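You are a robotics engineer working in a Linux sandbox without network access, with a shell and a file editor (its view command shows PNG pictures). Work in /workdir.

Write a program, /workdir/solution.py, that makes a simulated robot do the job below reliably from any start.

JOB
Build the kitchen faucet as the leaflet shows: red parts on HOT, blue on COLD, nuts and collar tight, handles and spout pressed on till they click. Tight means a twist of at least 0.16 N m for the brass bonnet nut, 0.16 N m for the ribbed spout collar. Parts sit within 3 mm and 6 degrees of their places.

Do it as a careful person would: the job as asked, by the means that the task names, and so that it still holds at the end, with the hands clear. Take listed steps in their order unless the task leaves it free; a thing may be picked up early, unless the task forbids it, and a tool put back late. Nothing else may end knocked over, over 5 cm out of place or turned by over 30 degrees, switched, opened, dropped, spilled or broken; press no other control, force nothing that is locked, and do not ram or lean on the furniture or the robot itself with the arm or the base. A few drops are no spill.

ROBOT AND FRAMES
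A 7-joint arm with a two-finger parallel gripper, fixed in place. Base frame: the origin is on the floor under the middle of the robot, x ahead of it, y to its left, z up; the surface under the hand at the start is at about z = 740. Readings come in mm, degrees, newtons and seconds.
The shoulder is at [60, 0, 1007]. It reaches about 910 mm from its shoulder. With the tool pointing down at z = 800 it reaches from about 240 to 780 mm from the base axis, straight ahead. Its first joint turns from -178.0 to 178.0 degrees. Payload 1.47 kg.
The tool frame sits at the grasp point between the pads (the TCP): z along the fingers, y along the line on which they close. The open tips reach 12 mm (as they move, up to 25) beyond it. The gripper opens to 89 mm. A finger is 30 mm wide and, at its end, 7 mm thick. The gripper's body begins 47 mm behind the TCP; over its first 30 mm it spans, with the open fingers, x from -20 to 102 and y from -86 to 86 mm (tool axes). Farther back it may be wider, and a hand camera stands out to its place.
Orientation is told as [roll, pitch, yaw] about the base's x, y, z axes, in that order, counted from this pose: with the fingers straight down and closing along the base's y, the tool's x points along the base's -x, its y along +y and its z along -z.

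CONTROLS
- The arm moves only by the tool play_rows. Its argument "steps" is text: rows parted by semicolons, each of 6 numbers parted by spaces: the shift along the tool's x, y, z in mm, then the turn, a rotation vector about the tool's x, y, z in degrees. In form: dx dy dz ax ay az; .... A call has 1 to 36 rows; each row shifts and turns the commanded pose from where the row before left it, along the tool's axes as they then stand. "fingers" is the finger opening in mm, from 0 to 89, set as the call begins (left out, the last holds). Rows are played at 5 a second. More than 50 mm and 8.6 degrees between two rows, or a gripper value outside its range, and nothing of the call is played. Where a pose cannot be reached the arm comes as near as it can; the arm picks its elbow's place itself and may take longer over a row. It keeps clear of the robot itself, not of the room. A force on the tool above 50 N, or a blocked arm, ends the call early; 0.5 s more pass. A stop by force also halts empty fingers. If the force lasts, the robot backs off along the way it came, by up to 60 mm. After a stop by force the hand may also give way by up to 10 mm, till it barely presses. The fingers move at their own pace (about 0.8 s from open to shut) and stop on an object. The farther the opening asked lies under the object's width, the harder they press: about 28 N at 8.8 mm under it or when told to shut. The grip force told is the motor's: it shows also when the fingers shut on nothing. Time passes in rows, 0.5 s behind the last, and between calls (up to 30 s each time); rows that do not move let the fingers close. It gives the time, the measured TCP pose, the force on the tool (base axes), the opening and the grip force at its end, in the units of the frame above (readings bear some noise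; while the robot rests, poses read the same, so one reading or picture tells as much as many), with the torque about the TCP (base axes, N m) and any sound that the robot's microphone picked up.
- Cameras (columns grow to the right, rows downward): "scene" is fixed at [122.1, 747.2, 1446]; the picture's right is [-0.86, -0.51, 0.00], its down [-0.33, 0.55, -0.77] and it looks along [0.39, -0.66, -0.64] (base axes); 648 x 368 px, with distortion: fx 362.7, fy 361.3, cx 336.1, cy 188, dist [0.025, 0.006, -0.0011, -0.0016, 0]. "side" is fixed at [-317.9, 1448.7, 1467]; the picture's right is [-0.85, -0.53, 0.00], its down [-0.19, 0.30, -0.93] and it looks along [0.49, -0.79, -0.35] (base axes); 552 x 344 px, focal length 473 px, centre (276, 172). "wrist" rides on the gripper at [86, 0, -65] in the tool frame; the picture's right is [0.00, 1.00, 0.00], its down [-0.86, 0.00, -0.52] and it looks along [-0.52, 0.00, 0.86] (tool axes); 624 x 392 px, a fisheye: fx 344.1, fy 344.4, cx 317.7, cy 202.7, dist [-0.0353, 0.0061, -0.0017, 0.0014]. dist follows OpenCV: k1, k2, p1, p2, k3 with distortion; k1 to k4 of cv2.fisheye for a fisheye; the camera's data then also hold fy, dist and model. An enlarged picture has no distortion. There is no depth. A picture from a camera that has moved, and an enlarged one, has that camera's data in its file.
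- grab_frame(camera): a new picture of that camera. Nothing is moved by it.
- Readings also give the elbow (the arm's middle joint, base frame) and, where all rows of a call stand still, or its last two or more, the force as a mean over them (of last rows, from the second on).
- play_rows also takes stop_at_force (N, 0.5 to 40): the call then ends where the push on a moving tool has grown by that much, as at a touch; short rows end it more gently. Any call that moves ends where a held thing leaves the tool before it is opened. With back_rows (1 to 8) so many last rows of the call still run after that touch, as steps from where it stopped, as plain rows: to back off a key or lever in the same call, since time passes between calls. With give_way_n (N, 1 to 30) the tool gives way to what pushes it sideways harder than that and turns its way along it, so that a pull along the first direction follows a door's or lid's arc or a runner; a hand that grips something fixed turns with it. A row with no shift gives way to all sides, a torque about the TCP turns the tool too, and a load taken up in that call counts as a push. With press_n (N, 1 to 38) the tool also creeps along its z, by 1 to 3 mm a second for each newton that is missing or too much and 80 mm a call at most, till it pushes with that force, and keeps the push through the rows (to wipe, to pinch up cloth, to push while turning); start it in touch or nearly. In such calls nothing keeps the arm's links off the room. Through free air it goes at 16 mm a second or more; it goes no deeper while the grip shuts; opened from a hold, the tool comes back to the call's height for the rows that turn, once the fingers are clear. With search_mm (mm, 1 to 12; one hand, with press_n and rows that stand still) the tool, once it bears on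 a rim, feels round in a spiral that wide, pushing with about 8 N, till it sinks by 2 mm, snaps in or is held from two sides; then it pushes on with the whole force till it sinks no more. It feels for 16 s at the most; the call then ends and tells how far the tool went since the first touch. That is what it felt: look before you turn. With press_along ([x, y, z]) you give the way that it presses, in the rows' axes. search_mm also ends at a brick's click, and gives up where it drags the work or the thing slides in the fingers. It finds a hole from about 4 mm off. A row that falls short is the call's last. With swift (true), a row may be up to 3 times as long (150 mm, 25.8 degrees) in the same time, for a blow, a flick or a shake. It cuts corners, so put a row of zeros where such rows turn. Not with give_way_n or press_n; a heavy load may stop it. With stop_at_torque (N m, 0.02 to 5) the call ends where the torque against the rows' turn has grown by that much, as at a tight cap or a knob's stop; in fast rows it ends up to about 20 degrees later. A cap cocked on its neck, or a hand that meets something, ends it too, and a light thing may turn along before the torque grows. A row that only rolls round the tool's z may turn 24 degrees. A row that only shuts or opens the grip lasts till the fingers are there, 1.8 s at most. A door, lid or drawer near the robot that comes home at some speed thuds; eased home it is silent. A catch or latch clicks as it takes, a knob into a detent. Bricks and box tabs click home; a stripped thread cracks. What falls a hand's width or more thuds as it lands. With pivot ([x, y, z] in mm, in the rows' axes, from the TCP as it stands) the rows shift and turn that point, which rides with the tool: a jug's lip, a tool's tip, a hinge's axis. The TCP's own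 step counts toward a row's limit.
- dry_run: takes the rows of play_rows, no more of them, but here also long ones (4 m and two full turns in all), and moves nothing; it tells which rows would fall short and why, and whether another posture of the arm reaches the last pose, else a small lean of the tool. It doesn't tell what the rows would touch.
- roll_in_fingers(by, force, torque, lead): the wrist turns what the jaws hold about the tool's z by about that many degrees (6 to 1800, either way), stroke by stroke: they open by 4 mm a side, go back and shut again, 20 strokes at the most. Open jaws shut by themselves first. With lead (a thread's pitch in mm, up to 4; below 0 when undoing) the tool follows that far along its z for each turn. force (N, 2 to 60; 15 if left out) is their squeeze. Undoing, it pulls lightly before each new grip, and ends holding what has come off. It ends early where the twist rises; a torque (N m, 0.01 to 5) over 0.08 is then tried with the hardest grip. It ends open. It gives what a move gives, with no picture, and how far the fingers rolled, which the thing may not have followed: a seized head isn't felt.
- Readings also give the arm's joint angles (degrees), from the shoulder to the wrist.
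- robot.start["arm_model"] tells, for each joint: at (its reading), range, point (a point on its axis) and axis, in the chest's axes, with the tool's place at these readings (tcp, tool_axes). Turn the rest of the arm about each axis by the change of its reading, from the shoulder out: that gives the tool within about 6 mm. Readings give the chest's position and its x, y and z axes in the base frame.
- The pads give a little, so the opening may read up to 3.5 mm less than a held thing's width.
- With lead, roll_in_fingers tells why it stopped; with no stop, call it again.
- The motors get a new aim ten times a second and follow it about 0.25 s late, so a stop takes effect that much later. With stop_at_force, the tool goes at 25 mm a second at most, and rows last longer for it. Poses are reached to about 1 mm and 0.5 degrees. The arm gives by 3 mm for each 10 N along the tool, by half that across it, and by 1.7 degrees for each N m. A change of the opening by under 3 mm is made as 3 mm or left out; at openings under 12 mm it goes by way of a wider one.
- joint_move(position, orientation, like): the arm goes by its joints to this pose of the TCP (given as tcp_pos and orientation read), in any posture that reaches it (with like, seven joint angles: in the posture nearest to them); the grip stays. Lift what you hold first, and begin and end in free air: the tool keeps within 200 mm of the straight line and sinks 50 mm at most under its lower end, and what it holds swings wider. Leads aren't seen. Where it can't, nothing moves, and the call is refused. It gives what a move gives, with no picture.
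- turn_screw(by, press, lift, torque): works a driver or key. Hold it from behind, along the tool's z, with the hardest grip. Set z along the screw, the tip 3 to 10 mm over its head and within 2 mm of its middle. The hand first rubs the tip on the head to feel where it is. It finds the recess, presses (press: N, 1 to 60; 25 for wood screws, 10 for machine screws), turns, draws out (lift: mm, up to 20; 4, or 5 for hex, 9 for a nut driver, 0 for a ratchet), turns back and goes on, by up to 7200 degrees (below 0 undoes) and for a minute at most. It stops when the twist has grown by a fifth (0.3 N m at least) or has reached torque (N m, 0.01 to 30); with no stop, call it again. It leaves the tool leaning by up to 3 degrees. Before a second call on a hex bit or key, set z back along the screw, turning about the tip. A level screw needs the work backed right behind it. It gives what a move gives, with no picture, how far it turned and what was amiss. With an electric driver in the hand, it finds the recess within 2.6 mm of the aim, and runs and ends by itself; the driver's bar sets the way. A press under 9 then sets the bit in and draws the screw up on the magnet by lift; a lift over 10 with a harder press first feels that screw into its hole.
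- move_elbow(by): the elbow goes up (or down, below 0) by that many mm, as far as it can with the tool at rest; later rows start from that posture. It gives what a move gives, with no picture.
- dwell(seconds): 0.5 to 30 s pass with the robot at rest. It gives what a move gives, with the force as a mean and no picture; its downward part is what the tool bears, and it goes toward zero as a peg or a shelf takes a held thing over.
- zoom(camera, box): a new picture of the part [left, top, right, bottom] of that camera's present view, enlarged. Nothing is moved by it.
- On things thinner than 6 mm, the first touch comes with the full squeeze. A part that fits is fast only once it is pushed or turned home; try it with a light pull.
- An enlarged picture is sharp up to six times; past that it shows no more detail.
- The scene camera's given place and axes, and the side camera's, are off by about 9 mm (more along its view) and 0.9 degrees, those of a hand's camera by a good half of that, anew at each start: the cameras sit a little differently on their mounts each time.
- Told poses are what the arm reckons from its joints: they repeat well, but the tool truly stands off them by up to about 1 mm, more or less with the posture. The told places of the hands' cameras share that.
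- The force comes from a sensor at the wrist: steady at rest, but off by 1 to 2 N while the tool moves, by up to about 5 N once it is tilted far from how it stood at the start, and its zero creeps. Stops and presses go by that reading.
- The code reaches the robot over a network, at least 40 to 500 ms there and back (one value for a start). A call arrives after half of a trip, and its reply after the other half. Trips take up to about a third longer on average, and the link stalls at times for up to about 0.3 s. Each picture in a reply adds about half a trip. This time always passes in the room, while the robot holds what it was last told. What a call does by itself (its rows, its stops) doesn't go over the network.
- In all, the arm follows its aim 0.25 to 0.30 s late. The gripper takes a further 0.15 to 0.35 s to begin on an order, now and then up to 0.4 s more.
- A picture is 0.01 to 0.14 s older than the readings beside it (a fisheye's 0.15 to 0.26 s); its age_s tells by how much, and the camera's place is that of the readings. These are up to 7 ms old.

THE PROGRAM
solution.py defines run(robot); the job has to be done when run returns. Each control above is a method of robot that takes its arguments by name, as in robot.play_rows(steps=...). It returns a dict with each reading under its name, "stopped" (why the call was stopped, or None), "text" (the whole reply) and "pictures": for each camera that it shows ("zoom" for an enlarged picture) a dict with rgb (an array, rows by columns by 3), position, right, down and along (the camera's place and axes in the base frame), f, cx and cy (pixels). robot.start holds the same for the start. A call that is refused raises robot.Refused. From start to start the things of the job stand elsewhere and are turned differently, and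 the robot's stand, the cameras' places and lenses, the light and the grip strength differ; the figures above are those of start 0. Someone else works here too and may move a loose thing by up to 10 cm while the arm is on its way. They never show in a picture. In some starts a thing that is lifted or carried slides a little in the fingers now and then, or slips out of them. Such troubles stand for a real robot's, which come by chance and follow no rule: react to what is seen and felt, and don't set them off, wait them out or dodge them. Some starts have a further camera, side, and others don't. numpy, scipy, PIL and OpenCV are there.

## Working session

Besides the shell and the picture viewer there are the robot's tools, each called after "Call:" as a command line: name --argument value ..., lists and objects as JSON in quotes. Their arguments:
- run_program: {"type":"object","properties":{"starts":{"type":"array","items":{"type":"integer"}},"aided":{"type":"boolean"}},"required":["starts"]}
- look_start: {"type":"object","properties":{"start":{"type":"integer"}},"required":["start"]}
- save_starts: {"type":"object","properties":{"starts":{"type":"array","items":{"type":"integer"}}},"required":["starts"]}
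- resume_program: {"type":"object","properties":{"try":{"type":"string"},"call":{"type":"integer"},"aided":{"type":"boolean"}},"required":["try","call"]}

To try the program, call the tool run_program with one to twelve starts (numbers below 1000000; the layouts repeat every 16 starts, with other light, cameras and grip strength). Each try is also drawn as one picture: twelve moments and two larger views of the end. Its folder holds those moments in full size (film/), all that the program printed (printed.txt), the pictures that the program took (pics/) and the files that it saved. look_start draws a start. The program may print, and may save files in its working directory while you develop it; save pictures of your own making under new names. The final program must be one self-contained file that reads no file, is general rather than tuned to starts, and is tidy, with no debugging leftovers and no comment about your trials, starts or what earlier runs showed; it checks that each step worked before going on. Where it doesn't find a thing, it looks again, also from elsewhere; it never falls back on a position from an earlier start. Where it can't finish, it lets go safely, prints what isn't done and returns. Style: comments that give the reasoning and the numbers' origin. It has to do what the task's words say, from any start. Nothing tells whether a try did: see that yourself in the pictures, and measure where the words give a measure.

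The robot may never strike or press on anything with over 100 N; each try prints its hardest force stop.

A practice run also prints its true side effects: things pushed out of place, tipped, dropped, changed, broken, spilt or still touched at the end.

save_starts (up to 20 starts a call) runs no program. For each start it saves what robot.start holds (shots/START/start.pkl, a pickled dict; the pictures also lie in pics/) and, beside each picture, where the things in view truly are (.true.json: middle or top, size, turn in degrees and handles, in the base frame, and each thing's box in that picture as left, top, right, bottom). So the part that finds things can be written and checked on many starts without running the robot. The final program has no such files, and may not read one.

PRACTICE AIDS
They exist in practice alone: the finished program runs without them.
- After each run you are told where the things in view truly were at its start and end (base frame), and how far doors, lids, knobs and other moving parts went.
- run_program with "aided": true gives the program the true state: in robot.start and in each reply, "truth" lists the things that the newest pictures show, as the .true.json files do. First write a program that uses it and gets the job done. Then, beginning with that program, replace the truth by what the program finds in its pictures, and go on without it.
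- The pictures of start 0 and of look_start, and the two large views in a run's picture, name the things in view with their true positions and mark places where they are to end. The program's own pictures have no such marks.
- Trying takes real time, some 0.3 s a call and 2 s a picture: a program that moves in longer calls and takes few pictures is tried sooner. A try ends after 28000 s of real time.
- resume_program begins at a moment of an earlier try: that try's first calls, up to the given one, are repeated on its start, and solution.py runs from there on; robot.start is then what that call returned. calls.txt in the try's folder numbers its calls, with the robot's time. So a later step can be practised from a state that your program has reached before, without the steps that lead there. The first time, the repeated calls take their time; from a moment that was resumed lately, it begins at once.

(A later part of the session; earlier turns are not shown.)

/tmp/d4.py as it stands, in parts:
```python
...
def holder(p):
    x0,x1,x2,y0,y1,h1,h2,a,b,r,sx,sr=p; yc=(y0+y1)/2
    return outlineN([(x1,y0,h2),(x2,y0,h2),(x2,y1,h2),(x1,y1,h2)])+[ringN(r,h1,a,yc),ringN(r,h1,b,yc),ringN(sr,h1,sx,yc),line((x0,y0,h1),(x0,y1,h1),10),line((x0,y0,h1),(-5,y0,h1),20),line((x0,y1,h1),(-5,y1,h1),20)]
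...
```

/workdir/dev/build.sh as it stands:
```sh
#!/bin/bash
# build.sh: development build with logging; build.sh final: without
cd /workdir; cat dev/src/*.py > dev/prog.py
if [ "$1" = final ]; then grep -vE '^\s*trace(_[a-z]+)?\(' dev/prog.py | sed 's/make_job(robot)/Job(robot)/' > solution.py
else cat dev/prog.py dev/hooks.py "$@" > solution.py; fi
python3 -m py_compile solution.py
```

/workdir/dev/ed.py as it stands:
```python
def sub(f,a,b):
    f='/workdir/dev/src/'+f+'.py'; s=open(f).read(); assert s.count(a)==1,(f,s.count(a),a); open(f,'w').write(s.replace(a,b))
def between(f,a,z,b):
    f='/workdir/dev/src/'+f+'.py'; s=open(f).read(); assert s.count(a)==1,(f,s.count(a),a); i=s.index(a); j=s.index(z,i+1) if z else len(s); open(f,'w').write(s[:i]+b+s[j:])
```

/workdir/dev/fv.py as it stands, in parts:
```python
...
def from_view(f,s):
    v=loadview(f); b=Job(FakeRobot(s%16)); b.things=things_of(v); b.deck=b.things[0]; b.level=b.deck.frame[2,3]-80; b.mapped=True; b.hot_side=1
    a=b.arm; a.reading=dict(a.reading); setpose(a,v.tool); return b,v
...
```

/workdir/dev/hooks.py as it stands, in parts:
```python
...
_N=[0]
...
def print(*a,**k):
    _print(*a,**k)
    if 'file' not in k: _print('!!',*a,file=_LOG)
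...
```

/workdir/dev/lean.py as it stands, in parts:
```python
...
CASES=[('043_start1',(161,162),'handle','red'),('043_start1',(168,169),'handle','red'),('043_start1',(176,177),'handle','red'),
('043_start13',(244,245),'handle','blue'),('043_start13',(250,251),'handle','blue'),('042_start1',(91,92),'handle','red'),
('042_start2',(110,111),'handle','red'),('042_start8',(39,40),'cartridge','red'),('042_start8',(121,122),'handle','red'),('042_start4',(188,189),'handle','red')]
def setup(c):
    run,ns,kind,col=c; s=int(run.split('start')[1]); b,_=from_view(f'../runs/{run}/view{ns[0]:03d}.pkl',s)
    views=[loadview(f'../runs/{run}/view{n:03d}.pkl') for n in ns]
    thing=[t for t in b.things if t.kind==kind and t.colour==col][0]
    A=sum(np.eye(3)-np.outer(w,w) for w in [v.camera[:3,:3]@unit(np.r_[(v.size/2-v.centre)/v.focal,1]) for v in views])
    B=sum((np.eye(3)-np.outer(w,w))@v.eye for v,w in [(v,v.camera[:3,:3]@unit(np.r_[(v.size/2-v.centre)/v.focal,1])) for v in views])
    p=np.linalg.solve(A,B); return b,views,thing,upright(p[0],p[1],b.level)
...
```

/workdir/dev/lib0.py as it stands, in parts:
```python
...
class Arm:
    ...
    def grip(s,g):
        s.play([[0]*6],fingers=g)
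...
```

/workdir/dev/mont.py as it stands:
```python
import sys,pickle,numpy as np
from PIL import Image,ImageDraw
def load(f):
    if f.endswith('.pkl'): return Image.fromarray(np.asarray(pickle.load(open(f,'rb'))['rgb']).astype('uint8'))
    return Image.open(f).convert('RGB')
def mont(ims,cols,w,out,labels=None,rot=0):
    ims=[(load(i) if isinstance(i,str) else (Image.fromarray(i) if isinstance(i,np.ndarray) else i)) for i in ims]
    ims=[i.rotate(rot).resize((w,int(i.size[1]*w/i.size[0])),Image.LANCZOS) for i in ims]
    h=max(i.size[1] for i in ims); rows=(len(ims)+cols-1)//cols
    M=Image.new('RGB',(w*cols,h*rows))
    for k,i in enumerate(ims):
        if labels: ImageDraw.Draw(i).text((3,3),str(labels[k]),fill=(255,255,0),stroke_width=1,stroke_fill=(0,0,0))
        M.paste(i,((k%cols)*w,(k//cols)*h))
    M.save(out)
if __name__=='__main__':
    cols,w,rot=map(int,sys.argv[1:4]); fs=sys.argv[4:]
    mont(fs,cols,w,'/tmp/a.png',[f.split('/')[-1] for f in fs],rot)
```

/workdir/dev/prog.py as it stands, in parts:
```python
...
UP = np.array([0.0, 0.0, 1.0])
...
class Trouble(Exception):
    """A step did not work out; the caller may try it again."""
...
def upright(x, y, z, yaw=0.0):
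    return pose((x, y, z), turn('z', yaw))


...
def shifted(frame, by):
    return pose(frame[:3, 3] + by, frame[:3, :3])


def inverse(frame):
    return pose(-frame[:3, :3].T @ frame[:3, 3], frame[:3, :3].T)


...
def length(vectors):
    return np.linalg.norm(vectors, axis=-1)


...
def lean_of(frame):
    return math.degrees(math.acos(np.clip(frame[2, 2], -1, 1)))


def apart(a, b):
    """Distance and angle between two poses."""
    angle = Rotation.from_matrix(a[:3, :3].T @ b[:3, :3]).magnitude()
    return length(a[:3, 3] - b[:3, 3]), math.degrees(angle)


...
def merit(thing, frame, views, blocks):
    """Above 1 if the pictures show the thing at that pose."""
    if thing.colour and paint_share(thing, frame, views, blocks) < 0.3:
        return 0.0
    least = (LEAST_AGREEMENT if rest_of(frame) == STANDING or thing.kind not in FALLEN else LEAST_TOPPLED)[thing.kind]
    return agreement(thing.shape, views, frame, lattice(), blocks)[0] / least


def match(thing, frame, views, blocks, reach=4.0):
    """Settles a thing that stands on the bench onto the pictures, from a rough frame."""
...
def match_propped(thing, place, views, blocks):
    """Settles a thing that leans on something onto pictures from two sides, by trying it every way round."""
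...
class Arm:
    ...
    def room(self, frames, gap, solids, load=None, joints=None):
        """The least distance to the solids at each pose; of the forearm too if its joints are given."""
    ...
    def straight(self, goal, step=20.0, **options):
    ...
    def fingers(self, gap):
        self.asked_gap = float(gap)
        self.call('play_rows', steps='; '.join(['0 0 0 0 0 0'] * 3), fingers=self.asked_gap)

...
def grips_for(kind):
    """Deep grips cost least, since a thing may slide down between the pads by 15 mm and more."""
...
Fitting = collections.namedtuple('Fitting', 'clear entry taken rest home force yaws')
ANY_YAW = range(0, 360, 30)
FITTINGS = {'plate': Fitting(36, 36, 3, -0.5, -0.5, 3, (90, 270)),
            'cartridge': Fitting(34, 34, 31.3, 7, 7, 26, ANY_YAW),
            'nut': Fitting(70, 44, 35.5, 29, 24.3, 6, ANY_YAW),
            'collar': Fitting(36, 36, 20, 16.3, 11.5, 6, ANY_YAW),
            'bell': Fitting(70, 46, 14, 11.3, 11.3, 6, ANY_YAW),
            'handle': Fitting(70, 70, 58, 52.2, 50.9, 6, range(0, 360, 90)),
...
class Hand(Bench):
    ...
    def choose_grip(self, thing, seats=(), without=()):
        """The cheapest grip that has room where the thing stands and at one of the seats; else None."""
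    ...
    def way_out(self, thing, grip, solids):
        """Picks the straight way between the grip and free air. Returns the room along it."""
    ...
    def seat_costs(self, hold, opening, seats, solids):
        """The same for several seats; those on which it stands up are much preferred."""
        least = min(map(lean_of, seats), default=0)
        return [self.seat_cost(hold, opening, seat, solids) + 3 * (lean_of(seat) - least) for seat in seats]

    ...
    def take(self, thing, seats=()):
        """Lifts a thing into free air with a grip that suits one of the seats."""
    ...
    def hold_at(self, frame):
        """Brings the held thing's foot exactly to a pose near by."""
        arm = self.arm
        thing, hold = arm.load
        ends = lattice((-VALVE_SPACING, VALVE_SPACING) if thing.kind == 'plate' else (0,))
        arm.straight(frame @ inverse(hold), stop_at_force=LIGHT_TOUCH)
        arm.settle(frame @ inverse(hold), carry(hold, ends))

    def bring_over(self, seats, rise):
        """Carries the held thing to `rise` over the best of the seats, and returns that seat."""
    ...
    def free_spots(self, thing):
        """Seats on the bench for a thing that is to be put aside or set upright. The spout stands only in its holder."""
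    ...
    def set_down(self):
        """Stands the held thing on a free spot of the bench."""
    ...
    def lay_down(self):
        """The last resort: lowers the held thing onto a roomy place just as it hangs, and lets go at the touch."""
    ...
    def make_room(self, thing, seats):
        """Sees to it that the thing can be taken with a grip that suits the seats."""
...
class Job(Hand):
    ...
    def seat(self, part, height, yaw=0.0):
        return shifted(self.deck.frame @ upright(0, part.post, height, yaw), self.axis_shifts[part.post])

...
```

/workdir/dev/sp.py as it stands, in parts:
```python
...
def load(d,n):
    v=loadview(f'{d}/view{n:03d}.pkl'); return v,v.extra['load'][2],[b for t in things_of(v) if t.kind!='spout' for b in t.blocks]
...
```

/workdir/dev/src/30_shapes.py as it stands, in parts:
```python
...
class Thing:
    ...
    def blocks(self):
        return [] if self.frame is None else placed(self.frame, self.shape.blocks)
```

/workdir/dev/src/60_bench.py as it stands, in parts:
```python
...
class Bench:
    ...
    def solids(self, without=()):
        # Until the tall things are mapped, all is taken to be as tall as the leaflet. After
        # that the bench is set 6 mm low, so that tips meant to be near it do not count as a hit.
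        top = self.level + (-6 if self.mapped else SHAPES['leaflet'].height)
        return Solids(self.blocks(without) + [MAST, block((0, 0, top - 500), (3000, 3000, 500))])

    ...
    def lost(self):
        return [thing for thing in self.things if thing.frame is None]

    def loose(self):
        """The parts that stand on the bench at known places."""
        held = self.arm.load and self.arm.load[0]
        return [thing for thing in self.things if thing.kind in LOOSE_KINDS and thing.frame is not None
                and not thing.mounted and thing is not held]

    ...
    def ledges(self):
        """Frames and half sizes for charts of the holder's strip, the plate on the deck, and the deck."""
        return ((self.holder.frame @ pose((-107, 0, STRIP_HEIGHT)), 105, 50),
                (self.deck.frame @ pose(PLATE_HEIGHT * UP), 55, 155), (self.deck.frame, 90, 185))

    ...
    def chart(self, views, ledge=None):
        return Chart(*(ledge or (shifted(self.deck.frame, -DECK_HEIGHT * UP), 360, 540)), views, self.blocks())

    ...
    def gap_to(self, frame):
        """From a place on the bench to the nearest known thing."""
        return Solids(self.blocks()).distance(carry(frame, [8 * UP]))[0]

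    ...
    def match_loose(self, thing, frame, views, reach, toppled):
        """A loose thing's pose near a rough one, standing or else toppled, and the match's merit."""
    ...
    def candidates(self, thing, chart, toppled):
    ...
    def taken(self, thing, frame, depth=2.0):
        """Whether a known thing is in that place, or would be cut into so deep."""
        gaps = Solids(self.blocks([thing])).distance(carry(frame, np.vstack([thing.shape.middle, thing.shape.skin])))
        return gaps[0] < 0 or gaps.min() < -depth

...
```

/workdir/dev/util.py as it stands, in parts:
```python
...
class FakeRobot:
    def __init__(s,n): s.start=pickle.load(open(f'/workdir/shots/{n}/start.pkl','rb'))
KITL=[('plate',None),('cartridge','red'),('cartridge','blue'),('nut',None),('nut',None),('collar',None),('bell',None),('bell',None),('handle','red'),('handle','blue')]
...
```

```bash
cd /workdir/dev && cat > x.py <<'EOF'
from util import *
from fv import from_view
for run,s,a,z,kind in (('043_start1',1,109,154,'bell'),('043_start5',5,31,80,'plate'),('043_start1',1,109,154,'collar')):
    fs=[f'../runs/{run}/view{n:03d}.pkl' for n in range(a,z+1)]; fs=[f for f in fs if os.path.exists(f)]
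    b,_=from_view(fs[1],s); b.holder=[t for t in b.things if t.kind=='holder'][0]
    views=[v for v in map(loadview,fs) if v.fisheye is not None]
    thing=([t for t in b.lost() if t.kind==kind] or [Thing(kind)])[0]; print(run,len(views),[str(t) for t in b.lost()])
    for ledge in b.ledges():
        t0=time.time(); chart=b.chart(views,ledge); out=[]
        for f in b.candidates(thing,chart,True):
            f=match(thing,f,views,b.blocks(),4); out.append((np.round((inverse(b.deck.frame)@f)[:3,3]).tolist(),round(float(merit(thing,f,views,b.blocks())),2),round(float(b.gap_to(f)),1),bool(b.taken(thing,f,8))))
        print('  ',out,round(time.time()-t0))
EOF
python3 x.py
```

```text
043_start1 10 ['bell']
   [([-126.0, -231.0, -65.0], 0.44, 7.5, False), ([-72.0, -230.0, -65.0], 0.16, 7.5, False), ([-90.0, -278.0, -65.0], 0.36, 7.8, False), ([-81.0, -186.0, -65.0], 0.35, 15.5, False), ([-137.0, -185.0, -65.0], 0.32, 15.8, False)] 1
   [([-1.0, 45.0, 12.0], 1.38, 7.2, False), ([25.0, -87.0, 12.0], 0.26, 7.2, True), ([1.0, 96.0, 12.0], 0.28, -7.7, True), ([5.0, -3.0, 12.0], 0.19, -8.4, True), ([-3.0, -99.0, 12.0], 0.18, -9.3, True)] 1
   [([0.0, 1.0, -0.0], 0.69, -8.0, True), ([-2.0, 106.0, -0.0], 0.43, -8.0, True), ([2.0, -97.0, -0.0], 0.36, -8.0, True), ([-8.0, 46.0, -0.0], 0.31, -4.8, False), ([-70.0, 100.0, -0.0], 0.24, 10.3, False)] 2
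043_start5 10 ['plate']
   [([-123.0, -220.0, -65.0], 0.19, 7.5, False), ([-29.0, -222.0, -65.0], 0.25, 7.5, False), ([-35.0, -181.0, -65.0], 0.27, 21.0, True), ([-76.0, -224.0, -65.0], 0.35, 7.5, True), ([-45.0, -274.0, -65.0], 0.27, 5.5, False)] 3
   [([1.0, -1.0, 12.0], 0.41, -12.6, True), ([1.0, 103.0, 12.0], 0.26, -12.2, True), ([0.0, -102.0, 12.0], 0.27, -13.4, True), ([-50.0, 32.0, 12.0], 0.36, 20.0, False), ([34.0, 6.0, 12.0], 0.24, 20.0, False)] 4
   [([-50.0, 38.0, -0.0], 1.54, 8.0, False), ([-48.0, 139.0, -0.0], 1.06, 8.0, False), ([-52.0, -64.0, -0.0], 0.95, 8.0, False), ([-8.0, 46.0, -0.0], 0.61, 8.0, True), ([1.0, 1.0, -0.0], 0.35, -8.0, True)] 3
043_start1 10 ['bell']
   [([-126.0, -230.0, -65.0], 0.42, 7.5, False), ([-71.0, -230.0, -65.0], 0.28, 7.5, False), ([-78.0, -188.0, -65.0], 0.42, 13.2, False), ([22.0, -222.0, -65.0], 0.46, -10.5, True), ([-86.0, -270.0, -65.0], 0.28, 15.5, False)] 1
   [([-4.0, 4.0, 12.0], 0.4, -8.0, True), ([4.0, 46.0, 12.0], 0.38, 7.2, False), ([0.0, -99.0, 12.0], 0.32, -10.8, True), ([-8.0, 102.0, 12.0], 0.3, -5.9, True), ([25.0, -88.0, 12.0], 0.29, 7.2, False)] 1
   [([2.0, -1.0, -0.0], 0.47, -8.0, True), ([7.0, 99.0, -0.0], 0.42, -6.2, True), ([9.0, -101.0, -0.0], 0.3, -4.8, True), ([-8.0, 47.0, -0.0], 0.36, -4.8, False), ([-58.0, -157.0, -0.0], 0.18, 8.0, False)] 1
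```

```bash
cd /workdir/dev && cat > x.py <<'EOF'
from lean import *
def grip_of(b,thing):
    thing.post=0; f=FITTINGS[thing.kind]; thing.post=0 if thing.kind in('plate','collar') else 101.6
    seats=[b.seat(thing,f.rest,y) for y in f.yaws]; t0=time.time()
    g=None if thing.fallen else b.choose_grip(thing,seats)
    if g: return 'direct',g.pitch,g.width,round(time.time()-t0)
    spots=b.free_spots(thing); g=b.choose_grip(thing,spots)
    if g:
        c=b.seat_costs(g.hold,g.opening,spots,b.solids([thing]))
        return 'aside',g.pitch,g.width,g.rough,round(lean_of(spots[int(np.argmin(c))])),round(time.time()-t0)
    near=sorted((o for o in b.loose() if o is not thing),key=lambda o:length(o.middle-thing.middle))[:1]
    g=b.choose_grip(thing,spots,near)
    return 'after',str(near[0]),g and (g.pitch,g.width,g.rough),bool(b.choose_grip(near[0])),round(time.time()-t0)
for run,s,n,kind,p in (('043_start1',1,110,'bell',(-1,45,12,0)),('043_start5',5,32,'plate',(-50,38,0,90)),('043_start1',1,110,'nut',(-45,20,0,10)),('043_start1',1,110,'nut',(-100,-228,-64.5,10)),('043_start1',1,110,'nut',(0,50,12,10))):
    b,_=from_view(f'../runs/{run}/view{n:03d}.pkl',s); b.holder=[t for t in b.things if t.kind=='holder'][0]
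    thing=sorted((t for t in b.things if t.kind==kind),key=lambda t:t.frame is not None)[0]; thing.frame=b.deck.frame@upright(*p)
    print(run,kind,p,grip_of(b,thing),flush=True)
for c in (CASES[0],CASES[3],CASES[6]):
    b,views,thing,place=setup(c); b.holder=[t for t in b.things if t.kind=='holder'][0]
    thing.frame=match_propped(thing,place,views,b.blocks([thing])); thing.propped=True
    f,m=b.match_loose(thing,thing.frame,views[:1],5,True)
    print(c,round(lean_of(thing.frame)),b.taken(thing,thing.frame,8),'again',round(m,2),apart(f,thing.frame),grip_of(b,thing),flush=True)
EOF
timeout 570 python3 x.py
```

```text
043_start1 bell (-1, 45, 12, 0) ('direct', 0, 50, 1)
043_start5 plate (-50, 38, 0, 90) ('direct', 0, 56, 0)
043_start1 nut (-45, 20, 0, 10) ('direct', 0, 34, 0)
043_start1 nut (-100, -228, -64.5, 10) ('direct', 0, 34, 0)
043_start1 nut (0, 50, 12, 10) ('after', 'red cartridge', None, True, 97)
('043_start1', (161, 162), 'handle', 'red') 149 False again 2.41 (np.float64(0.01427145010991867), 0.048069844222422255) ('aside', 40, np.float64(48.05185927180767), True, 149, 2)
('043_start13', (244, 245), 'handle', 'blue') 147 False again 1.71 (np.float64(0.19141982121819992), 0.0026347604841310724) ('after', 'red handle', (-10, np.float64(56.62377746126589), True), True, 3)
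('042_start2', (110, 111), 'handle', 'red') 157 False again 2.32 (np.float64(0.07574799990775806), 0.19537979140570808) ('aside', 0, np.float64(49.56726092257175), True, 157, 2)
```

```bash
cd /workdir/dev && cat > x.py <<'EOF'
from lean import *
b,_=from_view(f'../runs/043_start1/view110.pkl',1)
for t in b.things:
    if t.frame is not None: print(t,t.mounted,(inverse(b.deck.frame)@t.frame)[:3,3])
thing=[t for t in b.things if t.kind=='nut'][0]; thing.frame=b.deck.frame@upright(0,50,12,10); S=b.solids([thing])
for g in grips_for('nut'):
    if g.cost==0:
        T=thing.frame@g.hold; print(b.arm.room([T],g.opening,S),b.arm.room([T],g.width,S),b.way_out(thing,g,S))
EOF
timeout 570 python3 x.py; grep -h "inspect plate" ../runs/04[1-3]*/log.txt | head -30
```

```text
deck False [0. 0. 0.]
leaflet False [161.57 -68.17 -80.  ]
holder False [  30.98 -224.21  -80.  ]
plate True [0.   0.   1.77]
red cartridge False [116.73 130.93 -69.9 ]
blue cartridge True [   0.   -101.6     8.43]
nut False [104.08 223.96 -80.  ]
nut False [-195.52  350.56  -80.  ]
collar False [ 25.36 300.75 -80.  ]
bell False [ 97.02 365.78 -80.  ]
spout False [  30.54 -222.57  -79.94]
red handle False [-121.74 -296.39  -80.  ]
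blue handle False [ -26.89 -298.46  -80.  ]
[-1.95] [1.43] -1.9473628997802734
[3.] [1.43] 3.001708984375
[3.] [1.43] 3.001708984375
[-1.95] [1.43] -inf
[3.] [1.43] 3.001708984375
[3.] [1.43] 3.001708984375
inspect plate 36 1.51 [-0.8   1.03  0.49] 90.0
inspect plate 31 1.47 [0.92 0.57 0.1 ] 89.9
inspect plate 32 1.56 [0.59 0.87 0.08] 90.0
inspect plate 32 1.42 [-0.69  0.81  0.62] 90.0
inspect plate 32 1.65 [-0.87  0.54  0.16] 89.9
inspect plate 32 1.65 [-0.01 -0.83 -0.34] -90.1
inspect plate 41 1.52 [ 0.82 -0.37 -0.71] -89.6
inspect plate 50 1.49 [0.03 0.05 0.73] 90.2
inspect plate 36 1.62 [0.58 0.61 1.07] 89.7
inspect plate 39 1.37 [ 0.02  0.22 -0.2 ] 89.9
inspect plate 35 1.62 [-0.46 -0.86  0.04] 89.9
inspect plate 37 1.36 [ 0.19 -1.19  1.44] -90.1
inspect plate 36 1.57 [0.08 0.89 1.77] 90.1
inspect plate 34 1.52 [0.13 0.84 0.56] 89.8
inspect plate 35 1.55 [-0.28  0.77  1.21] 89.8
inspect plate 38 1.58 [ 0.4  -0.32 -0.14] 89.8
inspect plate 32 1.28 [0.64 0.28 0.11] 89.9
inspect plate 30 1.59 [ 0.58 -0.67 -0.09] -90.1
```

```bash
cd /workdir && python3 - <<'EOF'
import re,glob,collections,numpy as np
D=collections.defaultdict(list)
for f in sorted(glob.glob('runs/03[679]_*/log.txt')+glob.glob('runs/04[13]_*/log.txt')):
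    last=None
    for l in open(f):
        m=re.match(r'inspect (?:red |blue )?(\w+) \d+ ([\d.]+) \[(.*?)\]',l)
        if m: last=(m.group(1),float(m.group(2)),float(m.group(3).split()[2]))
        if l.startswith('CK step') and last: D[last[0]].append(last[1:]); last=None
for k,v in D.items():
    v=np.array(v); print(k,len(v),'merit min %.2f'%v[:,0].min(),'z',np.round(np.percentile(v[:,1],[0,5,50,95,100]),1))
EOF
grep -h "trying again" runs/03[67]_*/printed.txt runs/04[14]_*/printed.txt | sed 's/.*: //; s/[0-9.]\+/N/g; s/red \|blue //' | sort | uniq -c | sort -rn
```

```text
plate 29 merit min 1.33 z [-1.2 -0.7  0.1  1.   1.4]
cartridge 56 merit min 1.80 z [ 5.3  6.5  7.9 11.2 12.2]
nut 55 merit min 1.35 z [24.1 24.1 24.8 25.2 25.4]
collar 27 merit min 0.94 z [11.6 11.7 12.  12.3 12.4]
bell 53 merit min 1.22 z [11.  11.1 11.5 11.8 11.9]
spout 25 merit min 2.35 z [ 9.2  9.2  9.2 10.6 11. ]
handle 50 merit min 1.64 z [50.7 50.9 51.5 52.5 52.6]
     14 the plate cannot be drawn out; trying again
      9 the bell is not where it was; trying again
      8 the fingers stopped at N mm, which is not the spout; trying again
      7 the bell slipped out of the fingers; trying again
      6 there is no room to take the cartridge; trying again
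      6 the nut slipped out of the fingers; trying again
      6 the nut is not where it was; trying again
      4 no grip for the nut; trying again
      4 it does not go on; trying again
      3 there is no room to take the nut; trying again
      3 the plate slipped out of the fingers; trying again
      2 the collar slid in the fingers; trying again
      2 the cartridge slipped out of the fingers; trying again
      2 the cartridge slid in the fingers; trying again
      1 the handle slid in the fingers; trying again
      1 the handle is not where it was; trying again
      1 the collar is not where it was; trying again
      1 the bell slid in the fingers; trying again
```

```bash
cd /workdir/dev && python3 - <<'EOF'
from ed import *
sub('80_hand',"Fitting(36, 36, 3, -0.5, -0.5, 3, (90, 270))","Fitting(36, 36, 3, -0.5, 0, 3, (90, 270))")
import pickle
T={n:[round(v) for v in pickle.load(open(f'/workdir/shots/{n}/start.pkl','rb'))['tcp_pos']] for n in range(16)}
print(T, [ [round(v) for v in pickle.load(open(f'/workdir/shots/{n}/start.pkl','rb'))['tcp_pos']] for n in (16,19,1003,500019)])
open('layouts.py','w').write('_LAY=%r\n_layout=lambda robot:min(_LAY,key=lambda n:length(np.array(_LAY[n])-robot.start["tcp_pos"]))\n'%T)
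EOF
ls ../shots; cat ../runs/044_start100/calls.txt | head -5; ls ../runs/044_start100
```

```text
{0: [440, -180, 1134], 1: [366, 389, 1106], 2: [367, 136, 1083], 3: [364, -187, 1147], 4: [30, 515, 1071], 5: [44, 456, 1132], 6: [353, 383, 1049], 7: [412, -78, 1088], 8: [388, 56, 1122], 9: [321, 333, 1153], 10: [445, 88, 1137], 11: [393, 361, 1079], 12: [416, 335, 1075], 13: [436, -180, 1084], 14: [225, 451, 1112], 15: [428, 173, 1138]} [[436, -153, 1050], [288, -250, 1073], [398, -49, 1107], [383, -83, 1131]]
0
1
10
1003
11
12
13
14
15
16
19
2
26
3
35
4
5
500019
6
7
8
9
1 1.7 s play_rows
2 5.1 s joint_move
3 8.2 s play_rows
4 9.2 s move_elbow
5 10.5 s dwell
calls.txt
film
film.png
pics
printed.txt
solution.py
```

Call:
save_starts --starts '[117,118,119,120,121,122,123]'

```text
shots/117: start.pkl, pics/000_scene.true.json, pics/000_wrist.true.json, pics/000_side.true.json
shots/118: start.pkl, pics/000_scene.true.json, pics/000_wrist.true.json, pics/000_side.true.json
shots/119: start.pkl, pics/000_scene.true.json, pics/000_wrist.true.json, pics/000_side.true.json
shots/120: start.pkl, pics/000_scene.true.json, pics/000_wrist.true.json, pics/000_side.true.json
shots/121: start.pkl, pics/000_scene.true.json, pics/000_wrist.true.json, pics/000_side.true.json
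shots/122: start.pkl, pics/000_scene.true.json, pics/000_wrist.true.json, pics/000_side.true.json
shots/123: start.pkl, pics/000_scene.true.json, pics/000_wrist.true.json, pics/000_side.true.json
```

```bash
cd /workdir/dev && rm layouts.py && python3 - <<'EOF'
import pickle
# (kind, which of that kind, where): 'deck' x,y,z in deck frame; 'strip' x,y,z in the holder frame
PLAN={117:[('nut',0,'deck',(-42,35,8)),('spout',0,'holder',None)],
      118:[('bell',0,'deck',(0,55,22)),('handle',0,'strip',(-100,-33,24))],
      119:[('plate',0,'deck',(-46,20,5)),('nut',1,'strip',(-70,0,22))],
      120:[('bell',1,'strip',(-110,-32,22)),('collar',0,'lay',None)],
      121:[('nut',0,'strip',(-110,-30,20)),('spout',0,'holder',None)],
      122:[('cartridge',1,'deck',(-42,-40,6)),('bell',0,'strip',(-75,0,22))],
      123:[('handle',1,'strip',(-80,-31,24)),('nut',1,'deck',(0,-50,20))]}
P={tuple(round(v) for v in pickle.load(open(f'/workdir/shots/{n}/start.pkl','rb'))['tcp_pos']):p for n,p in PLAN.items()}
open('t12.py','w').write('_PLAN=%r\n'%P+'''
_mount=Job.mount; _USED=set()
def _mount2(self,part):
    arm=self.arm; key=[k for k in _PLAN if length(np.array(k)-arm.start[:3,3])<2]
    for i,(kind,which,where,p) in enumerate(_PLAN[key[0]] if key else ()):
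        if i in _USED or part is not [t for t,_ in self.steps if t.kind==kind][which] or arm.load: continue
        f=FITTINGS[part.kind]; seats=[self.seat(part,f.rest,y) for y in f.yaws]
        self.make_room(part,seats); self.take(part,seats); _USED.add(i); print('INJECT',part,where,p,'view',_N[0],'t',arm.reading['clock'])
        if where=='holder': self.set_down(); raise Trouble('injected: back in holder')
        if where=='lay': self.lay_down(); raise Trouble('injected: laid down')
        base=self.deck.frame if where=='deck' else self.holder.frame
        spots=[base@upright(*p,y) for y in ((90,270) if kind=='plate' else range(0,360,30))]
        seat=self.bring_over(spots,8); self.hold_at(seat)
        arm.load=None; arm.fingers(self.grip.opening); part.frame,part.last_seen=None,seat[:3,3]; arm.straight(shifted(arm.pose,70*UP))
        raise Trouble('injected drop')
    return _mount(self,part)
Job.mount=_mount2
''')
EOF
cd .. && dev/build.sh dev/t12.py
```

```text
(no output)
```

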